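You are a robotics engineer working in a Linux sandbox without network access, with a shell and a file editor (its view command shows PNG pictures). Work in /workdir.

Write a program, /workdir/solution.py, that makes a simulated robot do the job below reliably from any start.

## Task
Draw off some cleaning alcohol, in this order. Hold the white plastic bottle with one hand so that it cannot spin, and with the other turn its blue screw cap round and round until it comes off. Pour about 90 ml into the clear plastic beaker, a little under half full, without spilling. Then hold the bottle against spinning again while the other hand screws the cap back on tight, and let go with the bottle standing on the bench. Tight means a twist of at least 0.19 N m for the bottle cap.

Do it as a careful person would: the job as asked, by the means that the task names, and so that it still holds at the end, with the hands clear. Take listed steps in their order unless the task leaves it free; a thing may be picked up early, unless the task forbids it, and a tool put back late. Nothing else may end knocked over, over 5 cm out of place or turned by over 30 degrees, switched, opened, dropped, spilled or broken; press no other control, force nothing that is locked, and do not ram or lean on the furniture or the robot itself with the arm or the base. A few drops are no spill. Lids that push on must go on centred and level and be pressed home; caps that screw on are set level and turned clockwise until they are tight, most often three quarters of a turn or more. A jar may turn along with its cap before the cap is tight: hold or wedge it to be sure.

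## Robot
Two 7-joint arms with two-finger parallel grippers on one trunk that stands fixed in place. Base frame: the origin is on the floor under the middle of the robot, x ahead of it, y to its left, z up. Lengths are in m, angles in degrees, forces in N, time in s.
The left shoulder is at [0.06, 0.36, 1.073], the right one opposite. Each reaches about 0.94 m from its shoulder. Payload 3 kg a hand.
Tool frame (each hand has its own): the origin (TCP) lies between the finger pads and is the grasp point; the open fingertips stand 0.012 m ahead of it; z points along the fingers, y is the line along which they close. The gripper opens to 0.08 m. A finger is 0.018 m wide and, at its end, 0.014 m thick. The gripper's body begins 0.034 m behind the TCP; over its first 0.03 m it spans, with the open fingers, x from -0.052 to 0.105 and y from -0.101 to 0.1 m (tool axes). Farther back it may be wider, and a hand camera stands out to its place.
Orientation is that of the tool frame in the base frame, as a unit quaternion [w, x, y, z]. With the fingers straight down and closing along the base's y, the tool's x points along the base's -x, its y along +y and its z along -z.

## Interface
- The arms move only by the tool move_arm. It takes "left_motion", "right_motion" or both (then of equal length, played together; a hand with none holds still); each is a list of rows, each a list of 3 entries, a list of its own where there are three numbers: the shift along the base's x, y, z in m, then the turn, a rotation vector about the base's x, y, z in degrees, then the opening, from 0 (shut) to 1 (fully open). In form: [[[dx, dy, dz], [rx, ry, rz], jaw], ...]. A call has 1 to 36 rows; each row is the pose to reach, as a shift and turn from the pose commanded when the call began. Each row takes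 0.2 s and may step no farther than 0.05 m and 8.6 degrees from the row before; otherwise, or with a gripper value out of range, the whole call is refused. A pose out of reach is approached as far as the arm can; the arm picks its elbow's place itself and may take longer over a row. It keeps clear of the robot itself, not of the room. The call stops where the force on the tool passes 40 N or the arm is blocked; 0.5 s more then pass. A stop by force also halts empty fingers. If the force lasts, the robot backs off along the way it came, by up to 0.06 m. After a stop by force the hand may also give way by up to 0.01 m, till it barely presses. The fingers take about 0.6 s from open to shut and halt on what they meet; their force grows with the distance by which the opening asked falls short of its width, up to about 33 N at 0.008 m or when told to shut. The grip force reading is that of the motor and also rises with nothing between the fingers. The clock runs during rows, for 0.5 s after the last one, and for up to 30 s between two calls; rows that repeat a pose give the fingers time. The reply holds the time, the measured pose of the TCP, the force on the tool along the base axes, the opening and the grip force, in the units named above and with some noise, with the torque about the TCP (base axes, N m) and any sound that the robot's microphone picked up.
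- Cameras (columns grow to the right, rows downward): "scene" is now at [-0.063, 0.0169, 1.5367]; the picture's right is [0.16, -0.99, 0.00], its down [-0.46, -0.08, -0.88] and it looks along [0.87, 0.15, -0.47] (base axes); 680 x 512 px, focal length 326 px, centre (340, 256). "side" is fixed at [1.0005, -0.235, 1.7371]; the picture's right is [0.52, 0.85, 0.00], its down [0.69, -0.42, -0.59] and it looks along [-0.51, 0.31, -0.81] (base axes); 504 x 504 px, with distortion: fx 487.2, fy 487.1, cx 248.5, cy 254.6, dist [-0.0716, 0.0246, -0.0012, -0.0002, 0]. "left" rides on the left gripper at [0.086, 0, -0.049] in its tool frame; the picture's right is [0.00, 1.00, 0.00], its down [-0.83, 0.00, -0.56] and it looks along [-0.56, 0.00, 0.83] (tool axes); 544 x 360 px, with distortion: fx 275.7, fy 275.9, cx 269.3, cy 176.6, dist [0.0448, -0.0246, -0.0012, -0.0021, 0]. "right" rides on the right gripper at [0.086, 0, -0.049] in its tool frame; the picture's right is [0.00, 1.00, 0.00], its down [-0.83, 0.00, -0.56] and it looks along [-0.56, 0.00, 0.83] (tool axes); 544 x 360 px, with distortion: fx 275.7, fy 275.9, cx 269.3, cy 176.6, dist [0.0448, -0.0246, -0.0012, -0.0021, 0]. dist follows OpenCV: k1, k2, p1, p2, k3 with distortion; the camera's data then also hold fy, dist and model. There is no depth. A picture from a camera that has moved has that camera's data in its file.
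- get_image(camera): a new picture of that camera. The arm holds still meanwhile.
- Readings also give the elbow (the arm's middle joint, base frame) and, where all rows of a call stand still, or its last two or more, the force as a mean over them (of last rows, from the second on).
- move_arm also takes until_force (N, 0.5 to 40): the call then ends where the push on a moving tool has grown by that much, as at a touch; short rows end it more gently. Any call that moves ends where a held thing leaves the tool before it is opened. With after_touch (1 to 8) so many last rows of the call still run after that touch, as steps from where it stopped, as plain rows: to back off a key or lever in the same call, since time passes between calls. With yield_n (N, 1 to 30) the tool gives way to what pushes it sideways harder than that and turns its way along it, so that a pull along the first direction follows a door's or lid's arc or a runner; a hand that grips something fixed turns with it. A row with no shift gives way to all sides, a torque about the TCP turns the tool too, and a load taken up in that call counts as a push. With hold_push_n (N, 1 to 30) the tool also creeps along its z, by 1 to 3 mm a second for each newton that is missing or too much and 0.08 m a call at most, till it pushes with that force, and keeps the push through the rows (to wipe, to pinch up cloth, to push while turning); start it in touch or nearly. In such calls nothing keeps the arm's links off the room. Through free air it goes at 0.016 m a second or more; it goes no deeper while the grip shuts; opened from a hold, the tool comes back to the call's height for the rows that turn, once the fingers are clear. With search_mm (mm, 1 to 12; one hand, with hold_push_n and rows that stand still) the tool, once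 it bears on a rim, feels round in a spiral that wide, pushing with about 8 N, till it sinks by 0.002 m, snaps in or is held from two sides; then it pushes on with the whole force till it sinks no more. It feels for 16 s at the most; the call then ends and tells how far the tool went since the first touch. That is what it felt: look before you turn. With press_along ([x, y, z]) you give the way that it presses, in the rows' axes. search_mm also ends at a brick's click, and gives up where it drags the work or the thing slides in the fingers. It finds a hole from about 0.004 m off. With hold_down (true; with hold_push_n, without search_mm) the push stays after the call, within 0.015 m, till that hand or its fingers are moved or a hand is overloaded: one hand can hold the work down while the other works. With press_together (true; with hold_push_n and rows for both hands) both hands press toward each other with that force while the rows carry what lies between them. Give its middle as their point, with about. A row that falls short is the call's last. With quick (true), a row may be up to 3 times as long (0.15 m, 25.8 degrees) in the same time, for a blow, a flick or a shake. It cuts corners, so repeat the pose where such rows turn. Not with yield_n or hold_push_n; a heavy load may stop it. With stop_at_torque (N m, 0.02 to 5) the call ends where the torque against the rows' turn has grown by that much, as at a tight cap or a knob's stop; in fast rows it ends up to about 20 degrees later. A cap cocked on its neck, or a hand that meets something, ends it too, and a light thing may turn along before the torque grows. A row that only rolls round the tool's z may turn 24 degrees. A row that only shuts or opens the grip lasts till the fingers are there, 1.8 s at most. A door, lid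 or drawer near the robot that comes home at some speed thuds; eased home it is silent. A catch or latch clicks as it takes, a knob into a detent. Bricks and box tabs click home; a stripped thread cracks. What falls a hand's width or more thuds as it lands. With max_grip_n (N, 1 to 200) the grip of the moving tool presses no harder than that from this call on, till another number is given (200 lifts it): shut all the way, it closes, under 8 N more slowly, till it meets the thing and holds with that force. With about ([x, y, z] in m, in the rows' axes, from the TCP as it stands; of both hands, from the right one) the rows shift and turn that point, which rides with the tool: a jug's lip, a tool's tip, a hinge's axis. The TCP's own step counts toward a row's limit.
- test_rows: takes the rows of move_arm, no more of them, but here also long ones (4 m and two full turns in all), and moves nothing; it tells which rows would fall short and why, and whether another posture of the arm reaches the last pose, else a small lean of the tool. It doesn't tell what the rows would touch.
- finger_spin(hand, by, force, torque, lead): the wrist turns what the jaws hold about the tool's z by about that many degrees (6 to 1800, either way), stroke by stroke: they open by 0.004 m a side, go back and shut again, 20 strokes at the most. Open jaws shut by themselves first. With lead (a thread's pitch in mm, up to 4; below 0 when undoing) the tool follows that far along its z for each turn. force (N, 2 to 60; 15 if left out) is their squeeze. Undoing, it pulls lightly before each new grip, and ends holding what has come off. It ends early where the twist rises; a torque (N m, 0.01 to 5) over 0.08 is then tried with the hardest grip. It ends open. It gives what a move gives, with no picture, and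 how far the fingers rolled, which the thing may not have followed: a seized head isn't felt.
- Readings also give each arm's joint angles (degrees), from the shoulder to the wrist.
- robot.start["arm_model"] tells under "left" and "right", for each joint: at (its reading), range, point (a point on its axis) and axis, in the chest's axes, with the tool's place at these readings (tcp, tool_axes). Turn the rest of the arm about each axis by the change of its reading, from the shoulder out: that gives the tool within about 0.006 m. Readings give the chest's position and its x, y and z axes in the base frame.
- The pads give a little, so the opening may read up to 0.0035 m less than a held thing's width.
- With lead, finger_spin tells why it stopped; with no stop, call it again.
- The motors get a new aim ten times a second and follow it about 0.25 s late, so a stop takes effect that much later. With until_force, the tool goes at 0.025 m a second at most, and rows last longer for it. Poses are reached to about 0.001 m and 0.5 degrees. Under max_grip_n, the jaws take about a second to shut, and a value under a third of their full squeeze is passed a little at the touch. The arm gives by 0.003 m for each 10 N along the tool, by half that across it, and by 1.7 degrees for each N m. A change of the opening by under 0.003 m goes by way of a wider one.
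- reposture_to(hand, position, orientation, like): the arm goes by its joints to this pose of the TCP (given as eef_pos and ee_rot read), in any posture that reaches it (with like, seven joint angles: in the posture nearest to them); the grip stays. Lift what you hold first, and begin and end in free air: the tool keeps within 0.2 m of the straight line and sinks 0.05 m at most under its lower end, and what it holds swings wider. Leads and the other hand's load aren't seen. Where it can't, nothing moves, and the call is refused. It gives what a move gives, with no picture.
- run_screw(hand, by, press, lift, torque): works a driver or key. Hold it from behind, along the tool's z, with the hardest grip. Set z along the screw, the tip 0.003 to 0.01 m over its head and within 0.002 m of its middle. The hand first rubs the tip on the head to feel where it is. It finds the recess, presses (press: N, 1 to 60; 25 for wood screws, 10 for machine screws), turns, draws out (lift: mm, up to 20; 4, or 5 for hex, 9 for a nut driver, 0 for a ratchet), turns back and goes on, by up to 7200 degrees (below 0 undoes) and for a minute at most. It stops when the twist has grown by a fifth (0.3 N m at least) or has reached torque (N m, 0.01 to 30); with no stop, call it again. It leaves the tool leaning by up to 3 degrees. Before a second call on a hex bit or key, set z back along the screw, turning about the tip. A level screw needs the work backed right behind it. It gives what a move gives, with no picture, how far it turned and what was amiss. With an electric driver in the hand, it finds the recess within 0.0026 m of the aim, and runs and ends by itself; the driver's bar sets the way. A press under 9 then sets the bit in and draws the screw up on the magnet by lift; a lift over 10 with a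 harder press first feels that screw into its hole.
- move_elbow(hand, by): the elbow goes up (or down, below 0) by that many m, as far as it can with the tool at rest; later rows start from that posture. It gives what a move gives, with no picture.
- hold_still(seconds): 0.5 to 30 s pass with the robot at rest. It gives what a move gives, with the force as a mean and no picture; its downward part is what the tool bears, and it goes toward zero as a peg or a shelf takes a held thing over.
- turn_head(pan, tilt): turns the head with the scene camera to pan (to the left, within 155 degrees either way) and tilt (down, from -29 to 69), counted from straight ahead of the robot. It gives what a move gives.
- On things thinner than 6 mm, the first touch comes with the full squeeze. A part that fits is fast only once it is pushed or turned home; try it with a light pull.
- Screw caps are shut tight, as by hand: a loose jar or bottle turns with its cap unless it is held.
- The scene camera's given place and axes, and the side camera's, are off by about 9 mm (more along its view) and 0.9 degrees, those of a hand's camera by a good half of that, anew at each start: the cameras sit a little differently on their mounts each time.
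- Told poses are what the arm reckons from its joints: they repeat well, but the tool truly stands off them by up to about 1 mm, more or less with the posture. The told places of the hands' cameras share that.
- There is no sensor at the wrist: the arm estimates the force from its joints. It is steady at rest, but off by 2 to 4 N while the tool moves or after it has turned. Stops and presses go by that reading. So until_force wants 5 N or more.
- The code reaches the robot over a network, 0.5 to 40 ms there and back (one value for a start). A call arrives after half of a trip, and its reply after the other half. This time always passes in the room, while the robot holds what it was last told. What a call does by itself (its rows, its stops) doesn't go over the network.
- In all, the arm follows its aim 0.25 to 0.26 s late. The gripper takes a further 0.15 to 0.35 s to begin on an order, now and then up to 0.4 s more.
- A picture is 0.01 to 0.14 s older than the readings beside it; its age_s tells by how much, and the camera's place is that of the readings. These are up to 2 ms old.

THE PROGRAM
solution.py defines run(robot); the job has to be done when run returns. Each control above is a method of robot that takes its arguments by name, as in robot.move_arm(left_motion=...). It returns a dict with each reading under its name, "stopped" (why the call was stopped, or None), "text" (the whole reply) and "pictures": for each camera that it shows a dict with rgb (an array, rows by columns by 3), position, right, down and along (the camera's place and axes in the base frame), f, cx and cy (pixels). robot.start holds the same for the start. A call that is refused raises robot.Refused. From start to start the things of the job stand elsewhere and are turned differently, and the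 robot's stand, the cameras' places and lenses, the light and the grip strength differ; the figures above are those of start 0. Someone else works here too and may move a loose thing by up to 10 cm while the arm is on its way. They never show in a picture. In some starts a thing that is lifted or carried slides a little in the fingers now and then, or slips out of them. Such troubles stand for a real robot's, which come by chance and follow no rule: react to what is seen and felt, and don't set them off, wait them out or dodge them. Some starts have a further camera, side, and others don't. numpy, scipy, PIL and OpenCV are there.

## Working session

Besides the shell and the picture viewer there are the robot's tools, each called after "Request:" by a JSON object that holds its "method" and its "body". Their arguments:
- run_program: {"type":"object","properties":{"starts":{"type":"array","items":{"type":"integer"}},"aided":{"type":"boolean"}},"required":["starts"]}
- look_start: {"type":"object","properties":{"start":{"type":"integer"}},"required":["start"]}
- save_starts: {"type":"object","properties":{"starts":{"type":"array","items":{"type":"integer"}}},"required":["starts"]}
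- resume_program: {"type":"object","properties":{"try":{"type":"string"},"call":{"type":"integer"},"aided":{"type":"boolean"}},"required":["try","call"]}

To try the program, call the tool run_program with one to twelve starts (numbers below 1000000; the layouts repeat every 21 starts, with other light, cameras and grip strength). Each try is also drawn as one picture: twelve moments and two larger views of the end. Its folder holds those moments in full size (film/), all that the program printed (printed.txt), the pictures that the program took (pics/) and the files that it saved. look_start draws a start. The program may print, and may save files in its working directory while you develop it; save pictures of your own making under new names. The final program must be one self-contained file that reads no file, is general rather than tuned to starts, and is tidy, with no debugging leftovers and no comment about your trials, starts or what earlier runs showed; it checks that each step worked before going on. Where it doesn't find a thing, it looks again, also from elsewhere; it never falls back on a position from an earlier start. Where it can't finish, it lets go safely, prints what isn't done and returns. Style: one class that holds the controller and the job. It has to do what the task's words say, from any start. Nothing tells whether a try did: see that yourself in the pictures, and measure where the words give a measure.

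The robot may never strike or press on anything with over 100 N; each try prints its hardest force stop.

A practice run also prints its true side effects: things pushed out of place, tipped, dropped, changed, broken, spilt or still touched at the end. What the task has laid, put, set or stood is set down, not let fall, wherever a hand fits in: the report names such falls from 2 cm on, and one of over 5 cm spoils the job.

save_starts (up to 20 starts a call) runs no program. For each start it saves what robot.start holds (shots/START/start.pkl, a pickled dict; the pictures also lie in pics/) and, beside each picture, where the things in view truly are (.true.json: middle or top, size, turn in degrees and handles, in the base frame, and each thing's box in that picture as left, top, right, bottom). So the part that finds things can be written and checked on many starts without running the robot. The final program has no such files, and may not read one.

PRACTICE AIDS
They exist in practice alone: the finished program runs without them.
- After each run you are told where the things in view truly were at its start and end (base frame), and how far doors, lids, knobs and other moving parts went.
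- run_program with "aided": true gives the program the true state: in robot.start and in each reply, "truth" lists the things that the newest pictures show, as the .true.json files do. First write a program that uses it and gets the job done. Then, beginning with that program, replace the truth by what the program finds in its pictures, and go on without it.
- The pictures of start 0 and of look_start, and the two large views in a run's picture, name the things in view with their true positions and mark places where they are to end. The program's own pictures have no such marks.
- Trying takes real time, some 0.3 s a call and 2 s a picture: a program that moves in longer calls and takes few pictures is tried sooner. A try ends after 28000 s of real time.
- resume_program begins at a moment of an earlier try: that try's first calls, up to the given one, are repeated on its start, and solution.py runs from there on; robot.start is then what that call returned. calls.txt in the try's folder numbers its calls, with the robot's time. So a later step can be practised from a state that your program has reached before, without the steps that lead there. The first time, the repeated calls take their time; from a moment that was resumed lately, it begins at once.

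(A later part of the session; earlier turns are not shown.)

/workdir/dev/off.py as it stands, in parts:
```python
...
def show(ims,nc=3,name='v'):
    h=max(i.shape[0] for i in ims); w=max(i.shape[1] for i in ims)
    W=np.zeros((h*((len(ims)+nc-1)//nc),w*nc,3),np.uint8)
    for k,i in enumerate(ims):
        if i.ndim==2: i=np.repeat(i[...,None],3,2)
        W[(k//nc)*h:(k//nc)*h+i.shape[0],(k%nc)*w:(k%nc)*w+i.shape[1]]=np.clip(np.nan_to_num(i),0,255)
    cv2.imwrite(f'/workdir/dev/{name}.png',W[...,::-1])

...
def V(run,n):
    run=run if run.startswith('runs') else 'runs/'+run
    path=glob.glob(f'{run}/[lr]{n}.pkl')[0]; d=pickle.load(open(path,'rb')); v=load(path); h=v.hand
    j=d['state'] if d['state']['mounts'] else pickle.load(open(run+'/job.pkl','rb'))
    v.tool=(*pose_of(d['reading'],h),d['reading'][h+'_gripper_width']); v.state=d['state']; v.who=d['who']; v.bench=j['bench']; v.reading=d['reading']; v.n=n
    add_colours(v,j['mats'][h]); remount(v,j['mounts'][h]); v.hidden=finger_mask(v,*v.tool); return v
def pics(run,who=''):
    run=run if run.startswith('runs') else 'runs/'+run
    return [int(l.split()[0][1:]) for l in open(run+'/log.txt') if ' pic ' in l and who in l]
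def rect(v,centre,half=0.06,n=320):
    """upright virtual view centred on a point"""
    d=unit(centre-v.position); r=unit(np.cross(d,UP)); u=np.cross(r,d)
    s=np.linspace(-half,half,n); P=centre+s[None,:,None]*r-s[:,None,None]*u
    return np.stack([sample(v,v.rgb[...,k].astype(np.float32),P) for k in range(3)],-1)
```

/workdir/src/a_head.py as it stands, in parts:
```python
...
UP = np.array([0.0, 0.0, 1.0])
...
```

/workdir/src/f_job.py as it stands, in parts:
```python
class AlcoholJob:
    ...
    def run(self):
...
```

```bash
cd /workdir && cat src/b_geom.py src/c_vision.py src/d_fit.py
```

```text
# ---------------------------------------------------------------- geometry

def unit(v):
    return v / np.maximum(np.linalg.norm(v, axis=-1, keepdims=True), 1e-9)


def aim(bearing, pitch, roll=0.0):
    """Tool axes with the fingers at this bearing and pitch (down); at roll 0 the camera is on top."""
    angles = np.stack(np.broadcast_arrays(bearing, 90.0 + np.asarray(pitch), 180.0 + np.asarray(roll)), -1)
    return Rotation.from_euler("ZYZ", angles, degrees=True).as_matrix()


def turn_between(start, end):
    """Rotation vector (radians, base axes) that takes one set of axes to another."""
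    return Rotation.from_matrix(end @ np.swapaxes(start, -1, -2)).as_rotvec()


def lattice(*axes):
    return np.stack(np.meshgrid(*axes, indexing="ij"), -1)


def choices(*axes):
    """All combinations of these values, one a row; an axis may itself consist of rows."""
    return np.array([np.hstack(row) for row in product(*axes)], float)


def bearing_of(way):
    return np.degrees(np.arctan2(way[..., 1], way[..., 0]))


def heading(bearing):
    return aim(bearing, 0.0)[..., 2]


def at_height(position, z):
    return position * [1, 1, 0] + np.asarray(z)[..., None] * UP


def apart(a, b):
    """Distance along the bench."""
    return np.linalg.norm((a - b)[..., :2], axis=-1)


def mirrored(hand, pose):
    """The pose of either hand for (x, y, z, bearing, pitch, roll) of the left one."""
    x, y, z, bearing, pitch, roll = pose
    return np.array([x, SIDE[hand] * y, z]), aim(SIDE[hand] * bearing, pitch, SIDE[hand] * roll)


# ---------------------------------------------------------------- pictures

def project(view, points):
    """Pixel columns and rows of points in the base frame; far outside for those out of sight."""
    local = ((points - view.position) @ view.axes.T).astype(np.float32)
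    depth = np.maximum(local[..., 2], 1e-3)
    x, y = local[..., 0] / depth, local[..., 1] / depth
    r2 = x * x + y * y
    k1, k2, p1, p2 = view.dist[:4].tolist()
    gain = 1 + r2 * (k1 + r2 * k2)
    (fx, _, cx), (_, fy, cy), _ = view.lens.tolist()
    u = fx * (x * gain + 2 * p1 * x * y + p2 * (r2 + 2 * x * x)) + cx
    v = fy * (y * gain + 2 * p2 * x * y + p1 * (r2 + 2 * y * y)) + cy
    return np.where(r2 < 2.0, u, -99), np.where(r2 < 2.0, v, -99)


def pick(image, u, v):
    """The image's values at these columns and rows, NaN outside of it."""
    maps = [np.pad(m.ravel(), (0, -m.size % 1024)).reshape(-1, 1024).astype(np.float32) for m in (u, v)]
    return cv2.remap(image, *maps, cv2.INTER_LINEAR, borderValue=np.nan).ravel()[:u.size].reshape(u.shape)


def sample(view, image, points):
    return pick(image, *project(view, points))


def blur(image, sigma):
    return cv2.GaussianBlur(image, (0, 0), sigma)


def make_view(hand, picture):
    lens = np.array([[picture["f"], 0, picture["cx"]], [0, picture.get("fy", picture["f"]), picture["cy"]], [0, 0, 1]])
    told = np.array(picture["position"]), np.array([picture["right"], picture["down"], picture["along"]])
    return SimpleNamespace(hand=hand, lens=lens, dist=np.array(picture.get("dist", np.zeros(5))), told=told,
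                           position=told[0], axes=told[1], log=np.log(blur(picture["rgb"].astype(np.float32), 0.7) + 6))


def remount(view, mount):
    """Corrects the camera's told place by a shift and a turn in its own axes."""
    position, axes = view.told
    view.position = position + mount[:3] @ axes
    view.axes = Rotation.from_rotvec(mount[3:]).as_matrix() @ axes


def mat_colour(views):
    """The logarithms of the mat's red, green and blue as one camera renders them."""
    middle = choices(np.arange(0.65, 0.96, 0.01), np.arange(-0.3, 0.31, 0.01), [USUAL_BENCH])
    logs = np.array([np.concatenate([sample(view, view.log[..., k].copy(), middle) for view in views]) for k in range(3)])
    return (np.nanmedian(logs - logs[1], 1) + np.nanmedian(logs[1])).astype(np.float32)


def add_colours(view, mat):
    """Colour measures that are 0 on the bench's mat and about 1 on grey, blue and white things."""
    red, green, blue = np.moveaxis(view.log - mat, -1, 0)
    view.grey = np.clip((red - blue) / 0.45, -1.5, 1.5)
    view.blue = np.clip((blue - green) / 0.45, -0.4, 1.0)
    view.haze = np.clip(view.grey / 0.6, -0.3, 1.0)
    view.light = (red + green) / 2
    view.white = np.clip(view.grey, 0, 1) / 2 + np.clip(view.light, -0.3, 1.0) / 2
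    view.mat = (np.abs(blur(view.grey, 1.0)) < 0.27) & (np.abs(blur(view.blue, 1.0)) < 0.25)


def mat_texture(view, plane):
    """The mat's fine mottling as seen from straight above, and where it was seen."""
    seen = cv2.erode(view.mat.astype(np.float32), np.ones((7, 7)))
    seen = np.nan_to_num(sample(view, seen, plane))
    light = np.nan_to_num(sample(view, view.light, plane)) * seen
    fine, coarse = (blur(light, s) / (blur(seen, s) + 1e-4) for s in (1.2, 4.0))
    return np.clip(fine - coarse, -0.02, 0.02) * seen, seen


def match_patches(first, second, reach):
    """Pairs of cells at which two top views of the mat show the same patch."""
    (a, seen_a), (b, seen_b), half = first, second, 20
    shared = cv2.blur(seen_a * seen_b, (2 * half + 1, 2 * half + 1))
    edge = half + reach
    for i, j in product(range(edge, a.shape[0] - edge, 25), range(edge, a.shape[1] - edge, 25)):
        if shared[i, j] < 0.85:
            continue
        fit = cv2.matchTemplate(b[i - edge:i + edge + 1, j - edge:j + edge + 1],
                                a[i - half:i + half + 1, j - half:j + half + 1], cv2.TM_CCOEFF_NORMED)
        k, m = np.unravel_index(fit.argmax(), fit.shape)
        if fit[k, m] > 0.5 and 0 < min(k, m) and max(k, m) < 2 * reach:
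            dk, dm = ((t[0] - t[2]) / (2 * (t[0] - 2 * t[1] + t[2]) - 1e-9) for t in (fit[k - 1:k + 2, m], fit[k, m - 1:m + 2]))
            yield (i, j), (i + k + dk - reach, j + m + dm - reach)


def rough_bench_height(views):
    """The height of the plane on which the views agree best about where the mat is."""
    heights = np.arange(0.70, 1.05, 0.01)
    planes = lattice(np.arange(*AREA[0], 0.015), np.arange(*AREA[1], 0.015), heights)
    mats = [sample(view, view.mat.astype(np.float32), planes) for view in views]
    both = sum(np.nansum(a * b, (0, 1)) for a, b in combinations(mats, 2))
    either = sum(np.nansum(a + b - a * b, (0, 1)) for a, b in combinations(mats, 2))
    return heights[np.argmax(both / (either + 1))]


def calibrate(views):
    """Both hand cameras' mounts and the bench's height, from patches of the mat seen in two views."""
    cell, corner = 0.002, np.array([AREA[0][0], AREA[1][0]])
    unknown = np.r_[np.zeros(12), rough_bench_height(views)]
    spread = np.tile([0.01, 0.01, 0.015, 0.015, 0.015, 0.015], 2)

    def adopt(x):
        for view in views:
            remount(view, x[:6] if view.hand == "left" else x[6:12])

    def ray(view, cells):
        points = np.c_[corner + cell * cells, np.full(len(cells), unknown[12])]
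        return (points - view.position) @ view.axes.T

    def land(view, rays, height):
        way = rays @ view.axes
        return view.position[:2] + way[:, :2] * (height - view.position[2]) / way[:, 2:]

    def misfit(x):
        adopt(x)
        gaps = [land(a, ray_a, x[12]) - land(b, ray_b, x[12]) for a, ray_a, b, ray_b in pairs]
        return np.r_[np.concatenate(gaps).ravel() / 0.001, x[:12] / spread]

    for reach in (24, 6):
        plane = lattice(np.arange(*AREA[0], cell), np.arange(*AREA[1], cell), [unknown[12]])[:, :, 0]
        tops = [mat_texture(view, plane) for view in views]
        pairs = []
        for (a, top_a), (b, top_b) in combinations(zip(views, tops), 2):
            cells = np.array(list(match_patches(top_a, top_b, reach)))
            if len(cells):
                pairs.append((a, ray(a, cells[:, 0]), b, ray(b, cells[:, 1])))
        if len(pairs) < len(views):
            raise RuntimeError("too little of the bench is seen")
        for loss in ("soft_l1", "cauchy"):
            fit = optimize.least_squares(misfit, unknown, loss=loss, x_scale=0.01)
            unknown = fit.x
        adopt(unknown)
        DEBUG("calibrate", len(pairs), len(fit.fun) // 2, np.median(np.abs(fit.fun)).round(2), (unknown * 1000).round(1))
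    return {"left": unknown[:6], "right": unknown[6:12]}, unknown[12]


def cover(view, point_sets):
    """Mask of the pixels that the convex hulls of these sets of points cover."""
    mask = np.zeros(view.log.shape[:2], np.uint8)
    for points in point_sets:
        pixels = np.c_[project(view, points)]
        pixels = pixels[pixels[:, 0] != -99]
        if len(pixels) > 2:
            cv2.fillConvexPoly(mask, cv2.convexHull(np.rint(pixels).astype(np.int32)), 1)
    return mask > 0


def finger_mask(view, position, axes, width):
    """Pixels in which a hand's camera sees its own fingers."""
    box = lattice([-0.011, 0.011], [0.0, 1.0], np.linspace(-0.04, 0.012, 8)).reshape(-1, 3)
    box[:, 1] = width / 2 - 0.002 + box[:, 1] * (0.022 - 0.3 * box[:, 2])
    return cover(view, [position + (box * [1, side, 1]) @ axes.T for side in (-1, 1)])


def shell(part, foot, grown=0.0):
    """Points on the surface of an upright part."""
    around = np.radians(np.arange(0, 360, 20))
    middle = part[1][-1][1] / 2 + part[1][0][1] / 2
    return foot + np.concatenate([np.c_[(r + grown) * np.cos(around), (r + grown) * np.sin(around),
                                        np.full(around.size, h + grown * np.sign(h - middle))] for r, h in part[1]])


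def without(view, parts, foot):
    """The view with the pixels of an upright thing hidden."""
    mask = cover(view, [shell(part, foot, 0.004) for part in parts])
    return SimpleNamespace(**{**vars(view), "hidden": view.hidden | mask})


def outline(eye, profile, feet, axes, steps):
    """The right and left halves of a profile's outline seen from eye, for each foot and axis."""
    r, h = np.array(profile).T
    height = np.sum((eye - feet) * axes, -1, keepdims=True)
    toward = eye - feet - height * axes
    distance = np.linalg.norm(toward, axis=-1, keepdims=True) + 1e-9
    slope = np.diff(r) / (np.diff(h) + 1e-7)
    grazing = np.arccos(np.clip((r[:-1] + slope * (height - h[:-1])) / distance, -1, 1))
    knots = 2 * len(slope)
    along = np.arange(steps * (r[0] == 0), steps * (knots - 1 - (r[-1] == 0)) + 1) / steps
    mix = np.maximum(1 - np.abs(np.arange(knots)[:, None] - along), 0)
    angle = (np.repeat(grazing, 2, -1) @ mix)[..., None]
    r, h = ((np.repeat(x, 2)[1:-1] @ mix)[:, None] for x in (r, h))
    front = (toward / distance)[:, None]
    middle = feet[:, None] + h * axes[:, None] + r * np.cos(angle) * front
    wing = r * np.sin(angle) * np.cross(axes[:, None], front)
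    return np.stack([middle + wing, (middle - wing)[:, ::-1]], 1)


def outline_score(views, parts, feet, axes, grain):
    """How clearly the views show the parts' outlines at each pose, to within about grain metres."""
    axes = np.broadcast_to(axes, feet.shape)
    scores = []
    for colour, profile in parts:
        total, seen = np.zeros(len(feet)), np.zeros(len(feet))
        for view in views:
            distance = np.linalg.norm(np.median(feet, 0) + axes[0] * profile[-1][1] - view.position)
            gap = float(np.clip(grain * view.lens[0, 0] / distance, 1.5, 12))
            image = np.where(view.hidden, np.nan, blur(getattr(view, colour), gap / 2))
            u, v = project(view, outline(view.position, profile, feet, axes, 3 if len(feet) > 1500 else 8))
            du, dv = np.diff(u), np.diff(v)
            length = np.hypot(du, dv) + 1e-6
            u, v = u[..., 1:] - du / 2, v[..., 1:] - dv / 2
            inner, outer = (pick(image, u + k * dv / length, v - k * du / length) for k in (gap, -gap))
            length = np.where(length < 150, length, 0)
            weight = length / (length.sum((1, 2), keepdims=True) + 1e-6) * np.isfinite(inner - outer)
            total += np.nansum(weight * np.clip(inner - outer, -0.2, 0.8), (1, 2))
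            seen += weight.sum((1, 2))
        scores.append(total / np.maximum(seen, 0.5 * len(views)))
    return np.mean(scores, 0)


def climb(score, guesses, steps, grain):
    """Refines the best few distinct guesses on ever finer lattices. Gives the winner and its score."""
    offsets = choices(*[[0, -step, step] if step else [0] for step in steps])
    guesses, found = guesses[np.argsort(-score(guesses, grain))], []
    while len(guesses) and len(found) < 5:
        found.append(guesses[0])
        guesses = guesses[np.any(np.abs(guesses - guesses[0]) > 2.5 * np.array(steps), 1)]
    found, shrink = np.array(found), 1.0
    while grain * shrink > 0.0001:
        shrink *= 0.75
        near = found[:, None] + offsets * shrink
        fits = score(near.reshape(-1, len(steps)), grain * shrink).reshape(len(found), -1)
        found = near[np.arange(len(found)), fits.argmax(1)]
    best = max(found, key=lambda one: score(one[None], grain / 4)[0])
    return best, float(score(best[None], 0.002)[0])


def find(views, parts, centre, radius, free_height=False):
    """The foot of the upright thing made of these parts within radius of centre, and how well it fits."""
    grain = float(np.clip(radius / 14, 0.002, 0.008))
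    span = np.arange(-radius, radius + 1e-6, grain)
    feet = centre + lattice(span, span, span[::2] if free_height else [0.0]).reshape(-1, 3)
    if len(feet) > 2500:
        colour, profile = parts[-1]
        core = [sample(view, getattr(view, colour), feet + UP * (profile[0][1] + profile[-1][1]) / 2) for view in views]
        core = np.nansum(core, 0) / (np.isfinite(core).sum(0) + 1)
        feet = feet[core >= min(core.max(), 0.2)]
    return climb(lambda x, g: outline_score(views, parts, x, UP, g), feet, [grain, grain, grain * free_height], grain)


def cap_rise(views, foot, axis, grain):
    """How far above its seat the cap is on a bottle, and how clearly it shows there."""
    rises = np.arange(-0.002, 0.015, 0.0002)
    scores = outline_score(views, (CAP_ON,), foot + rises[:, None] * axis, axis, grain)
    return rises[scores.argmax()], scores.max()


def map_cell(points):
    """Indices of points in the bench map; those beyond it get its border."""
    return tuple(np.rint((np.clip(points[..., k], low, high - CELL) - low) / CELL).astype(int)
                 for k, (low, high) in enumerate(AREA))


def map_bench(views, bench):
    """Which cells belong to the bench's top, and the height to allow for what lies on each."""
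    planes = lattice(*(np.arange(low, high - 1e-6, CELL) for low, high in AREA), bench + np.array([0, 0.008, 0.02]))
    shown = np.array([sample(view, np.where(view.hidden, np.nan, view.mat).astype(np.float32), planes) for view in views])
    seen, as_mat = np.isfinite(shown).sum(0), np.nansum(shown, 0)
    labels, _ = ndimage.label(ndimage.binary_opening((as_mat > 0.3 * seen)[..., 0], iterations=3))
    mat_cells = np.argwhere(labels == 1 + np.argmax(np.bincount(labels.ravel(), minlength=2)[1:]))
    hull = cv2.convexHull(mat_cells[:, ::-1].astype(np.int32))
    top = cv2.fillConvexPoly(np.zeros(labels.shape, np.uint8), hull, 1) > 0
    inside = ndimage.binary_erosion(top, iterations=5)
    taken = inside & ((as_mat < 0.25 * seen) & (seen > 1)).any(-1)
    # The views agree about the mat round a flat thing, while a tall one hides another part of it in each.
    hides_mat = (seen - as_mat > 0.9)[..., 1]
    labels, count = ndimage.label(ndimage.binary_dilation(taken, iterations=2))
    around = inside & ~ndimage.binary_dilation(taken, iterations=3)
    heights = np.zeros(top.shape)
    for label in range(1, count + 1):
        thing = taken & (labels == label)
        belt = around & ndimage.binary_dilation(thing, iterations=6)
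        DEBUG("thing", np.argwhere(thing).mean(0) * CELL + [AREA[0][0], AREA[1][0]], thing.sum(), round(hides_mat[belt].mean(), 2))
        heights[thing] = TALL if hides_mat[belt].sum() > 0.06 * belt.sum() and thing.sum() > 60 else FLAT
    heights[~top & (np.arange(len(top))[:, None] > mat_cells[:, 0].mean())] = TALL
    return top, heights


def liquid_level(view, foot):
    """Height of the liquid's edge on the beaker's near wall, a dark line over a brighter band, and its strength."""
    toward = view.position - foot
    heights, around = np.arange(0.008, 0.072, 0.00025), np.arctan2(toward[1], toward[0]) + np.radians(np.arange(-46, 47, 2))
    wall = foot + heights[:, None, None] * UP + BEAKER_BORE * np.c_[np.cos(around), np.sin(around), 0 * around]
    light = np.nan_to_num(sample(view, view.light, wall))
    gap = int(round(2.5 * np.linalg.norm(toward) / view.lens[0, 0] / 0.00025))
    below, line, above = light[:-2 * gap], light[gap:-gap], light[2 * gap:]
    strength = np.percentile(ndimage.uniform_filter1d(0.7 * below + 0.3 * above - line, 7, axis=1), 35, axis=1)
    strength[heights[gap:-gap] < BEAKER_FLOOR + 0.002] = 0
    return heights[gap + np.argmax(strength)], strength.max()
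```

```bash
cd /workdir && cat src/e_arm.py src/z_run.py; for f in dev/build.sh dev/dbg.py dev/off.py dev/lg.sh dev/lv.py dev/ed.py dev/x3.py dev/t.py; do echo "## $f"; cat $f; done
```

```text
# ---------------------------------------------------------------- arms

def make_arm(start, hand):
    model = start["arm_model"][hand]
    chest, frame = np.array(start["chest position"]), np.array(start["chest axes"])
    return SimpleNamespace(side=SIDE[hand], zero=np.radians(model["at"]), limits=np.radians(model["range"]).T,
                           points=chest + model["point"] @ frame, hinges=unit(model["axis"] @ frame),
                           tcp=chest + model["tcp"] @ frame,
                           axes=Rotation.from_matrix((model["tool_axes"] @ frame).T).as_matrix())


def forward(arm, postures):
    """TCP, tool axes, joint places and joint axes for each posture."""
    turn, shift = np.tile(np.eye(3), (len(postures), 1, 1)), np.zeros((len(postures), 3))
    points, hinges = [], []
    for point, hinge, angle in zip(arm.points, arm.hinges, (postures - arm.zero).T[..., None, None]):
        points.append(turn @ point + shift)
        hinges.append(turn @ hinge)
        skew = np.cross(np.eye(3), hinge)
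        turn = turn @ (np.eye(3) + np.sin(angle) * skew + (1 - np.cos(angle)) * (skew @ skew))
        shift = points[-1] - turn @ point
    return turn @ arm.tcp + shift, turn @ arm.axes, np.stack(points, 1), np.stack(hinges, 1)


def solve(arm, postures, position, axes, rounds):
    """Postures near the given ones that reach the poses, by damped least squares."""
    for _ in range(rounds):
        tcp, now, points, hinges = forward(arm, postures)
        error = np.concatenate([position - tcp, 0.15 * np.cross(now, axes, axis=-2).sum(-1)], 1)
        rates = np.concatenate([np.cross(hinges, tcp[:, None] - points), 0.3 * hinges], 2)
        step = (rates @ np.linalg.solve(rates.swapaxes(1, 2) @ rates + 1e-4 * np.eye(6), error[..., None]))[..., 0]
        postures = np.clip(postures + step / np.maximum(1, np.abs(step).max(1, keepdims=True) / 0.35), *arm.limits)
    return postures


def seeded(arm, seeds, position, axes):
    """Postures like the seeds, swung toward the poses, that reach them."""
    postures = np.array(np.broadcast_to(seeds, (len(position), 7)))
    postures[:, 0] -= arm.side * np.radians(bearing_of(position - arm.points[0]))
    return solve(arm, postures, position, axes, 25)


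def arm_balls(arm, postures, tool_balls):
    """Centres and radii of balls that cover the forearm, the wrist and the hand."""
    tcp, axes, points, hinges = forward(arm, postures)
    elbow, wrist, lobe = points[:, 3], points[:, 5], -arm.side * hinges[:, 5]
    back = hinges[:, 4] * np.sign(np.sum(hinges[:, 4] * (elbow - wrist), 1, keepdims=True))
    links = [(wrist, 0.055), ((wrist + tcp - 0.207 * axes[..., 2]) / 2, 0.052), (wrist + 0.075 * lobe, 0.055),
             (wrist + 0.07 * lobe + 0.09 * back, 0.05), (wrist + 0.04 * lobe + 0.17 * back, 0.06),
             (wrist + 0.26 * back, 0.065), (elbow, 0.10)]
    centres = np.concatenate([tcp[:, None] + tool_balls[:, :3] @ axes.swapaxes(1, 2), np.stack([c for c, _ in links], 1)], 1)
    return centres, np.r_[tool_balls[:, 3], [r for _, r in links]]


def gripper_balls(width, bottle_grip=None):
    """Balls for a gripper opened so wide, and for the bottle if it is gripped that far over its foot."""
    balls = [(0, side * (width / 2 + out), z, r) for side in (-1, 1) for out, z, r in ((0.008, 0, 0.011), (0.012, -0.02, 0.015))]
    if bottle_grip is not None:
        balls += [(h - bottle_grip, 0, 0, r) for h, r in ((0.029, 0.029), (0.055, 0.029), (0.08, 0.029), (0.098, 0.029), (0.134, 0.016))]
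        balls += [(0.01 - bottle_grip, 0.019 * np.cos(a), 0.019 * np.sin(a), 0.01) for a in np.arange(6) * np.pi / 3]
    return np.concatenate([balls, HAND_BALLS])


def gap_between(centres, radii, other_centres, other_radii):
    """The least gap between each set of balls and one other set."""
    return np.min([(np.linalg.norm(centres - centre, axis=-1) - radii).min(1) - radius
                   for centre, radius in zip(other_centres, other_radii)], 0)


def between(start, end, share):
    """The pose that share of the way from one pose to another."""
    turn = Rotation.from_rotvec(turn_between(start[1], end[1]) * share).as_matrix()
    return start[0] + (end[0] - start[0]) * share, turn @ start[1]


def strides(start, end, metres, degrees):
    """How many steps of at most this size lead from one pose to another."""
    far = np.linalg.norm(end[0] - start[0], axis=-1).max() / metres
    turn = np.degrees(np.linalg.norm(turn_between(start[1], end[1]), axis=-1).max()) / degrees
    return max(1, int(np.ceil(max(far, turn))))


def shortfall(value, least, ample):
    """Cost of a margin: none where it is ample, 1 at the least that will do, and prohibitive under that."""
    return np.clip((ample - value) / (ample - least), 0, 3) ** 2 + HOPELESS * (value < least)


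def on_bottle(lie, height):
    """The point of a held bottle's axis at this height, from its lie: the ring's place in the tool frame and its lean."""
    lean = lie[..., 3]
    return lie[..., :3] + (height - RING_HEIGHT) * np.stack([np.cos(lean), 0 * lean, np.sin(lean)], -1)


def upright_lie(grip_height):
    return np.array([RING_HEIGHT - grip_height, 0, 0, 0])


def stance(pose, lie):
    """Foot and axis, in the base frame, of a bottle with this lie in a hand at this pose."""
    foot = on_bottle(lie, 0.0)
    return pose[0] + foot @ pose[1].T, (on_bottle(lie, 1.0) - foot) @ pose[1].T


def cheapest(plans, what):
    if not plans:
        raise RuntimeError(f"found no way to {what}")
    return min(plans, key=lambda plan: plan.cost)


def feasible(cost, **columns):
    """The plans that can be carried out, cheapest first, from arrays with one entry for each."""
    return [SimpleNamespace(cost=cost[k], **{name: column[k] for name, column in columns.items()})
            for k in np.argsort(cost) if cost[k] < HOPELESS]


def run(robot):
    AlcoholJob(robot).run()
## dev/build.sh
#!/bin/bash
cd /workdir
if [ "$1" = final ]; then cat src/[a-z]_*.py | grep -v '^ *DEBUG(' > solution.py; else cat src/[a-y]_*.py dev/dbg.py $1 > solution.py; fi
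python -c "import ast;ast.parse(open('solution.py').read())"; wc -l solution.py
## dev/dbg.py


import pickle, time, traceback
np.set_printoptions(precision=4, suppress=True, linewidth=250)
_LOG = []
def DEBUG(*a):
    def f(x):
        if isinstance(x, SimpleNamespace): return {k: (np.degrees(v).round().astype(int).tolist() if k in('start','end') else np.round(v,3).tolist() if not isinstance(v,str) else v) for k,v in vars(x).items() if k not in('axes','path')}
        return round(float(x),4) if isinstance(x,(float,np.floating)) else x
    with open('log.txt','a') as o: print(*map(f,a), file=o)
class _Spy:
    def __init__(s, robot):
        s._r=robot; s.start=robot.start; s.Refused=robot.Refused; s.n=0; s.last=robot.start; s.job=None
    def __getattr__(s, name):
        def call(**kw):
            s.n+=1
            try: o=getattr(s._r,name)(**kw)
            except s._r.Refused as e:
                DEBUG('  #%d'%s.n,name,'REFUSED',str(e),{k:v for k,v in kw.items() if 'motion' not in k}); raise
            who='<'.join(f.name for f in traceback.extract_stack()[-2:-6:-1])
            T={t['name']:t for t in o.get('truth',[])}
            tr=' '.join(f"{k}={T[n]['centre']}/{T[n]['tilt']}" for k,n in(('B','isopropanol bottle'),('C','bottle cap'),('K','plastic beaker')) if n in T)
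            if name=='get_image':
                j=s.job; c=kw['camera']
                pickle.dump({'cam':o['pictures'][c],'o':{'truth':o.get('truth',[])},'reading':{k:v for k,v in s.last.items() if k!='pictures'},'who':who,
                    'state':{k:getattr(j,k,None) for k in('mats','mounts','bench','place','grip','capped')}},open(f'{c[0]}{s.n}.pkl','wb'))
                DEBUG('  #%d'%s.n,'pic',c,who,tr)
            else:
                s.last=o; h=kw.get('hand') or ('left' if 'left_motion' in kw else 'right')
                extra=[l for l in o['text'].split('\n') if not l.startswith(('left_','right_','chest','head','clock','left joints allow','right joints allow'))]
                DEBUG('  #%d'%s.n,name,h,who,'t',o['clock'],o[h+'_eef_pos'],'q',np.round(o[h+'_joint angles']).astype(int).tolist(),'F',o[h+'_contact_force'],'w',o[h+'_gripper_width'],extra,tr)
            return o
        return call
def run(robot):
    spy=_Spy(robot); job=AlcoholJob(spy); spy.job=job
    try: job.run()
    except Exception as e:
        DEBUG('CRASH',traceback.format_exc()); print('CRASH',repr(e))
    pickle.dump({k:v for k,v in vars(job).items() if k not in('robot','reading')},open('job.pkl','wb'))
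def resumed(robot, run, n):
    import glob
    spy=_Spy(robot); job=AlcoholJob.__new__(AlcoholJob); spy.job=job
    vars(job).update(pickle.load(open(f'/workdir/runs/{run}/job.pkl','rb')))
    vars(job).update(pickle.load(open(glob.glob(f'/workdir/runs/{run}/[lr]{n}.pkl')[0],'rb'))['state'])
    job.robot=spy; job.reading=robot.start
    job.opening={h:0.0 if robot.start[h+'_grip_force']>10 else robot.start[h+'_gripper_width'] for h in SIDE}
    return job
## dev/off.py
import pickle,sys,glob,time,os
import numpy as np
np.set_printoptions(precision=3,suppress=True,linewidth=200)
VERB=[0]
def DEBUG(*a):
    if VERB[0]: print(*a)
AREA=((0.42,1.16),(-0.56,0.56))
for f in sorted(glob.glob('/workdir/src/[a-y]_*.py')): exec(compile(open(f).read(),f,'exec'))
def load(path):
    d=pickle.load(open(path,'rb')); v=make_view('left' if os.path.basename(path)[0]=='l' else 'right',d['cam']); v.rgb=d['cam']['rgb']
    v.truth={t['name']:t for t in d['o'].get('truth',[])}; return v
def survey(run,idx=range(5)):
    views=[load(f'{run}/{h}{i}.pkl') for h in 'lr' for i in idx]
    zone=lattice(np.arange(.65,.96,.01),np.arange(-.3,.31,.01),[0.9])
    for h in SIDE:
        s=np.array([[sample(v,v.log[...,k].copy(),zone).ravel() for k in range(3)] for v in views if v.hand==h])
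        s=np.moveaxis(s,1,0).reshape(3,-1)
        mat=(np.nanmedian(s-s[1],1)+np.nanmedian(s[1])).astype(np.float32)
        for v in views:
            if v.hand==h: add_colours(v,mat)
    return views
def cal(run):
    views=survey(run)
    if not os.path.exists(run+'/cal.pkl'): pickle.dump(calibrate(views),open(run+'/cal.pkl','wb'))
    m,z=pickle.load(open(run+'/cal.pkl','rb'))
    for v in views: prep(v,m)
    return views,m,z
def show(ims,nc=3,name='v'):
    h=max(i.shape[0] for i in ims); w=max(i.shape[1] for i in ims)
    W=np.zeros((h*((len(ims)+nc-1)//nc),w*nc,3),np.uint8)
    for k,i in enumerate(ims):
        if i.ndim==2: i=np.repeat(i[...,None],3,2)
        W[(k//nc)*h:(k//nc)*h+i.shape[0],(k%nc)*w:(k%nc)*w+i.shape[1]]=np.clip(np.nan_to_num(i),0,255)
    cv2.imwrite(f'/workdir/dev/{name}.png',W[...,::-1])

CA=np.array([[0,1,0],[-np.cos(np.radians(34.2)),0,-np.sin(np.radians(34.2))],[-np.sin(np.radians(34.2)),0,np.cos(np.radians(34.2))]])
def prep(v,m,w=0.08):
    remount(v,m[v.hand]); R=v.told[1].T@CA; v.tool=(v.told[0]-R@CAMERA,R); v.hidden=finger_mask(v,*v.tool,w)
def draw(v,items,im=None):
    im=v.rgb.copy() if im is None else im
    e=v.hidden^ndimage.binary_erosion(v.hidden); im[e]=(255,255,0)
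    for parts,foot,ax in items:
        for c,prof in parts:
            u,w=project(v,outline(v.position,prof,foot[None],ax[None],8))
            for a,b in zip(u.ravel(),w.ravel()):
                if 0<=a<im.shape[1]-1 and 0<=b<im.shape[0]-1: im[int(round(b)),int(round(a))]=(255,0,0)
    return im

def pose_of(rd,h): return np.array(rd[h+'_eef_pos']),Rotation.from_quat(np.roll(rd[h+'_ee_rot'],-1)).as_matrix()
def V(run,n):
    run=run if run.startswith('runs') else 'runs/'+run
    path=glob.glob(f'{run}/[lr]{n}.pkl')[0]; d=pickle.load(open(path,'rb')); v=load(path); h=v.hand
    j=d['state'] if d['state']['mounts'] else pickle.load(open(run+'/job.pkl','rb'))
    v.tool=(*pose_of(d['reading'],h),d['reading'][h+'_gripper_width']); v.state=d['state']; v.who=d['who']; v.bench=j['bench']; v.reading=d['reading']; v.n=n
    add_colours(v,j['mats'][h]); remount(v,j['mounts'][h]); v.hidden=finger_mask(v,*v.tool); return v
def pics(run,who=''):
    run=run if run.startswith('runs') else 'runs/'+run
    return [int(l.split()[0][1:]) for l in open(run+'/log.txt') if ' pic ' in l and who in l]
def rect(v,centre,half=0.06,n=320):
    """upright virtual view centred on a point"""
    d=unit(centre-v.position); r=unit(np.cross(d,UP)); u=np.cross(r,d)
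    s=np.linspace(-half,half,n); P=centre+s[None,:,None]*r-s[:,None,None]*u
    return np.stack([sample(v,v.rgb[...,k].astype(np.float32),P) for k in range(3)],-1)
## dev/lg.sh
#!/bin/bash
# lg.sh run from to : short log
awk -v a=${2:-0} -v b=${3:-9999} '/^  #/{n=substr($1,2)+0} n>=a&&n<=b' runs/$1/log.txt | sed -E 's/ K=.*//; s/follow<//; s/picture<look<//; s/move_arm //; s/<run//g; s/ \[\] / /; s/, /,/g; s/ q \[[^]]*\]//; s/\b0\.([0-9])/.\1/g' | cut -c1-${4:-230}
## dev/lv.py
exec(open('/workdir/dev/off.py').read())
ims=[]
for run in sys.argv[1:]:
  for n in pics(run,'poured')[2:]:
    v=V(run,n); f=v.state['place']['beaker']; l,s=liquid_level(v,f)
    im=np.clip(np.nan_to_num(rect(v,f+0.05*UP,0.06,260))*1.6-50,0,255).astype(np.uint8)
    cv2.putText(im,f'{n} {l*1000:.1f} {s:.3f}',(3,255),0,.5,(255,255,0)); ims.append(im)
show(ims,5)
## dev/ed.py
class Ed:
    def __init__(s,f): s.f='/workdir/src/'+f; s.s=open(s.f).read()
    def rep(s,a,b):
        assert s.s.count(a)==1,(s.s.count(a),a); s.s=s.s.replace(a,b); open(s.f,'w').write(s.s)
    def span(s,a,b,new):
        assert s.s.count(a)==1,(s.s.count(a),a); i=s.s.index(a); j=len(s.s) if b is None else s.s.index(b,i); s.s=s.s[:i]+new+s.s[j:]; open(s.f,'w').write(s.s)
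## dev/x3.py

def run(robot):
    j=resumed(robot,'019_start0',62); h='right'; w='left'; j.to_pour=True
    j.require_grip=lambda:None
    plan,watch=j.plan_watched_pour(); DEBUG(plan)
    g=j.grip; T=lambda t:j.pour_pose(g.lie,plan.style,t)
    j.carry(*plan.path[1:3]); j.carry(T(0))
    def weigh():
        p,R=T(0); q=np.array([.765,-.25,p[2]]); R2=aim(-10,0.)
        j.move(h,(np.array([p[0],-.2,p[2]]),R),(q,R2),(at_height(q,.92+.062+.01),R2),pace=.6); j.touch_down(h,.02); j.jaws(h,.06,.064,.08)
        q2=at_height(q,.92+.062)
        j.move(h,(q2,R2),(q2-.13*R2[:,2],R2),pace=.6); j.look(h); j.robot.get_image(camera='scene') if 0 else 0
        j.move(h,(q2,R2),pace=.5); j.jaws(h,.064,0.)
        j.move(h,(q,R2),(np.array([p[0],-.2,p[2]]),R),T(0),pace=.6)
    weigh()
    for ts in ((79,82,84),(84,86.5),(86,88,89.7),(90,92)):
        j.move(h,T(45),pace=.6); j.move(w,watch.low); j.move(h,T(65),pace=.6)
        for t in ts:
            j.move(h,T(t),pace=.25); j.reading=j.robot.hold_still(seconds=4)
        j.poured_ml(w)
        j.move(h,T(65),T(45),pace=.6); j.reading=j.robot.hold_still(seconds=2); j.poured_ml(w)
        j.move(w,watch.high); j.move(h,T(0),pace=.6)
        weigh()
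## dev/t.py
exec(open('/workdir/dev/off.py').read())
ims=[]
for run,k in(('023_start6',15),('023_start1',3),('023_start2',3),('023_start3',3)):
  for n in [n for n in pics(run,'pick_up_cap') if n not in pics(run,'see_in')][:k]:
    v=V(run,n); c=np.array(v.truth['bottle cap']['centre']); ims.append(rect(v,c,0.028,180)*1.5)
show(ims,6)
```

```bash
cd /workdir && cat > dev/t.py <<'E'
exec(open('/workdir/dev/off.py').read())
ims=[]
for run,k in(('023_start6',15),('023_start1',3),('023_start2',3),('023_start3',3)):
  for n in [n for n in pics(run,'pick_up_cap') if n not in pics(run,'see_in')][:k]:
    v=V(run,n); c=v.state['place']['cap']+0.008*UP; im=np.clip(np.nan_to_num(rect(v,c,0.028,180))*1.5,0,255).astype(np.uint8); cv2.putText(im,f'{run[-1]}:{n}',(3,175),0,.5,(255,255,0)); ims.append(im)
show(ims,6)
E
python dev/t.py; grep -n "SETBACK" runs/023_start6/log.txt; cat runs/023_start6/printed.txt | tail -30
```

```text
268:SETBACK the left hand didn't get there (stopped in row 13 (left hand): the held thing left the tool; the commanded pose is now the measured one)
368:SETBACK the left hand didn't get there (stopped in row 26 (left hand): the held thing left the tool; the commanded pose is now the measured one)
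470:SETBACK the cap didn't go over the neck
473:SETBACK the left hand didn't get there (stopped in row 18 (left hand): the held thing left the tool; the commanded pose is now the measured one)
575:SETBACK the cap didn't go over the neck
686:SETBACK the cap didn't go over the neck
794:SETBACK the cap has slid in the fingers
897:SETBACK the left hand didn't get there (stopped in row 25 (left hand): the held thing left the tool; the commanded pose is now the measured one)
909:SETBACK the bottle is no longer seen where it was
996:SETBACK the cap didn't go over the neck
1112:SETBACK the cap didn't go over the neck
1115:SETBACK the left hand didn't get there (stopped in row 25 (left hand): the held thing left the tool; the commanded pose is now the measured one)
Setback: the left hand didn't get there (stopped in row 13 (left hand): the held thing left the tool; the commanded pose is now the measured one)
Setback: the left hand didn't get there (stopped in row 26 (left hand): the held thing left the tool; the commanded pose is now the measured one)
Setback: the cap didn't go over the neck
Setback: the left hand didn't get there (stopped in row 18 (left hand): the held thing left the tool; the commanded pose is now the measured one)
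Setback: the cap didn't go over the neck
Setback: the cap didn't go over the neck
Setback: the cap has slid in the fingers
Setback: the left hand didn't get there (stopped in row 25 (left hand): the held thing left the tool; the commanded pose is now the measured one)
Setback: the bottle is no longer seen where it was
Setback: the cap didn't go over the neck
Setback: the cap didn't go over the neck
Setback: the left hand didn't get there (stopped in row 25 (left hand): the held thing left the tool; the commanded pose is now the measured one)
Not done: screwing the cap back on tight
```

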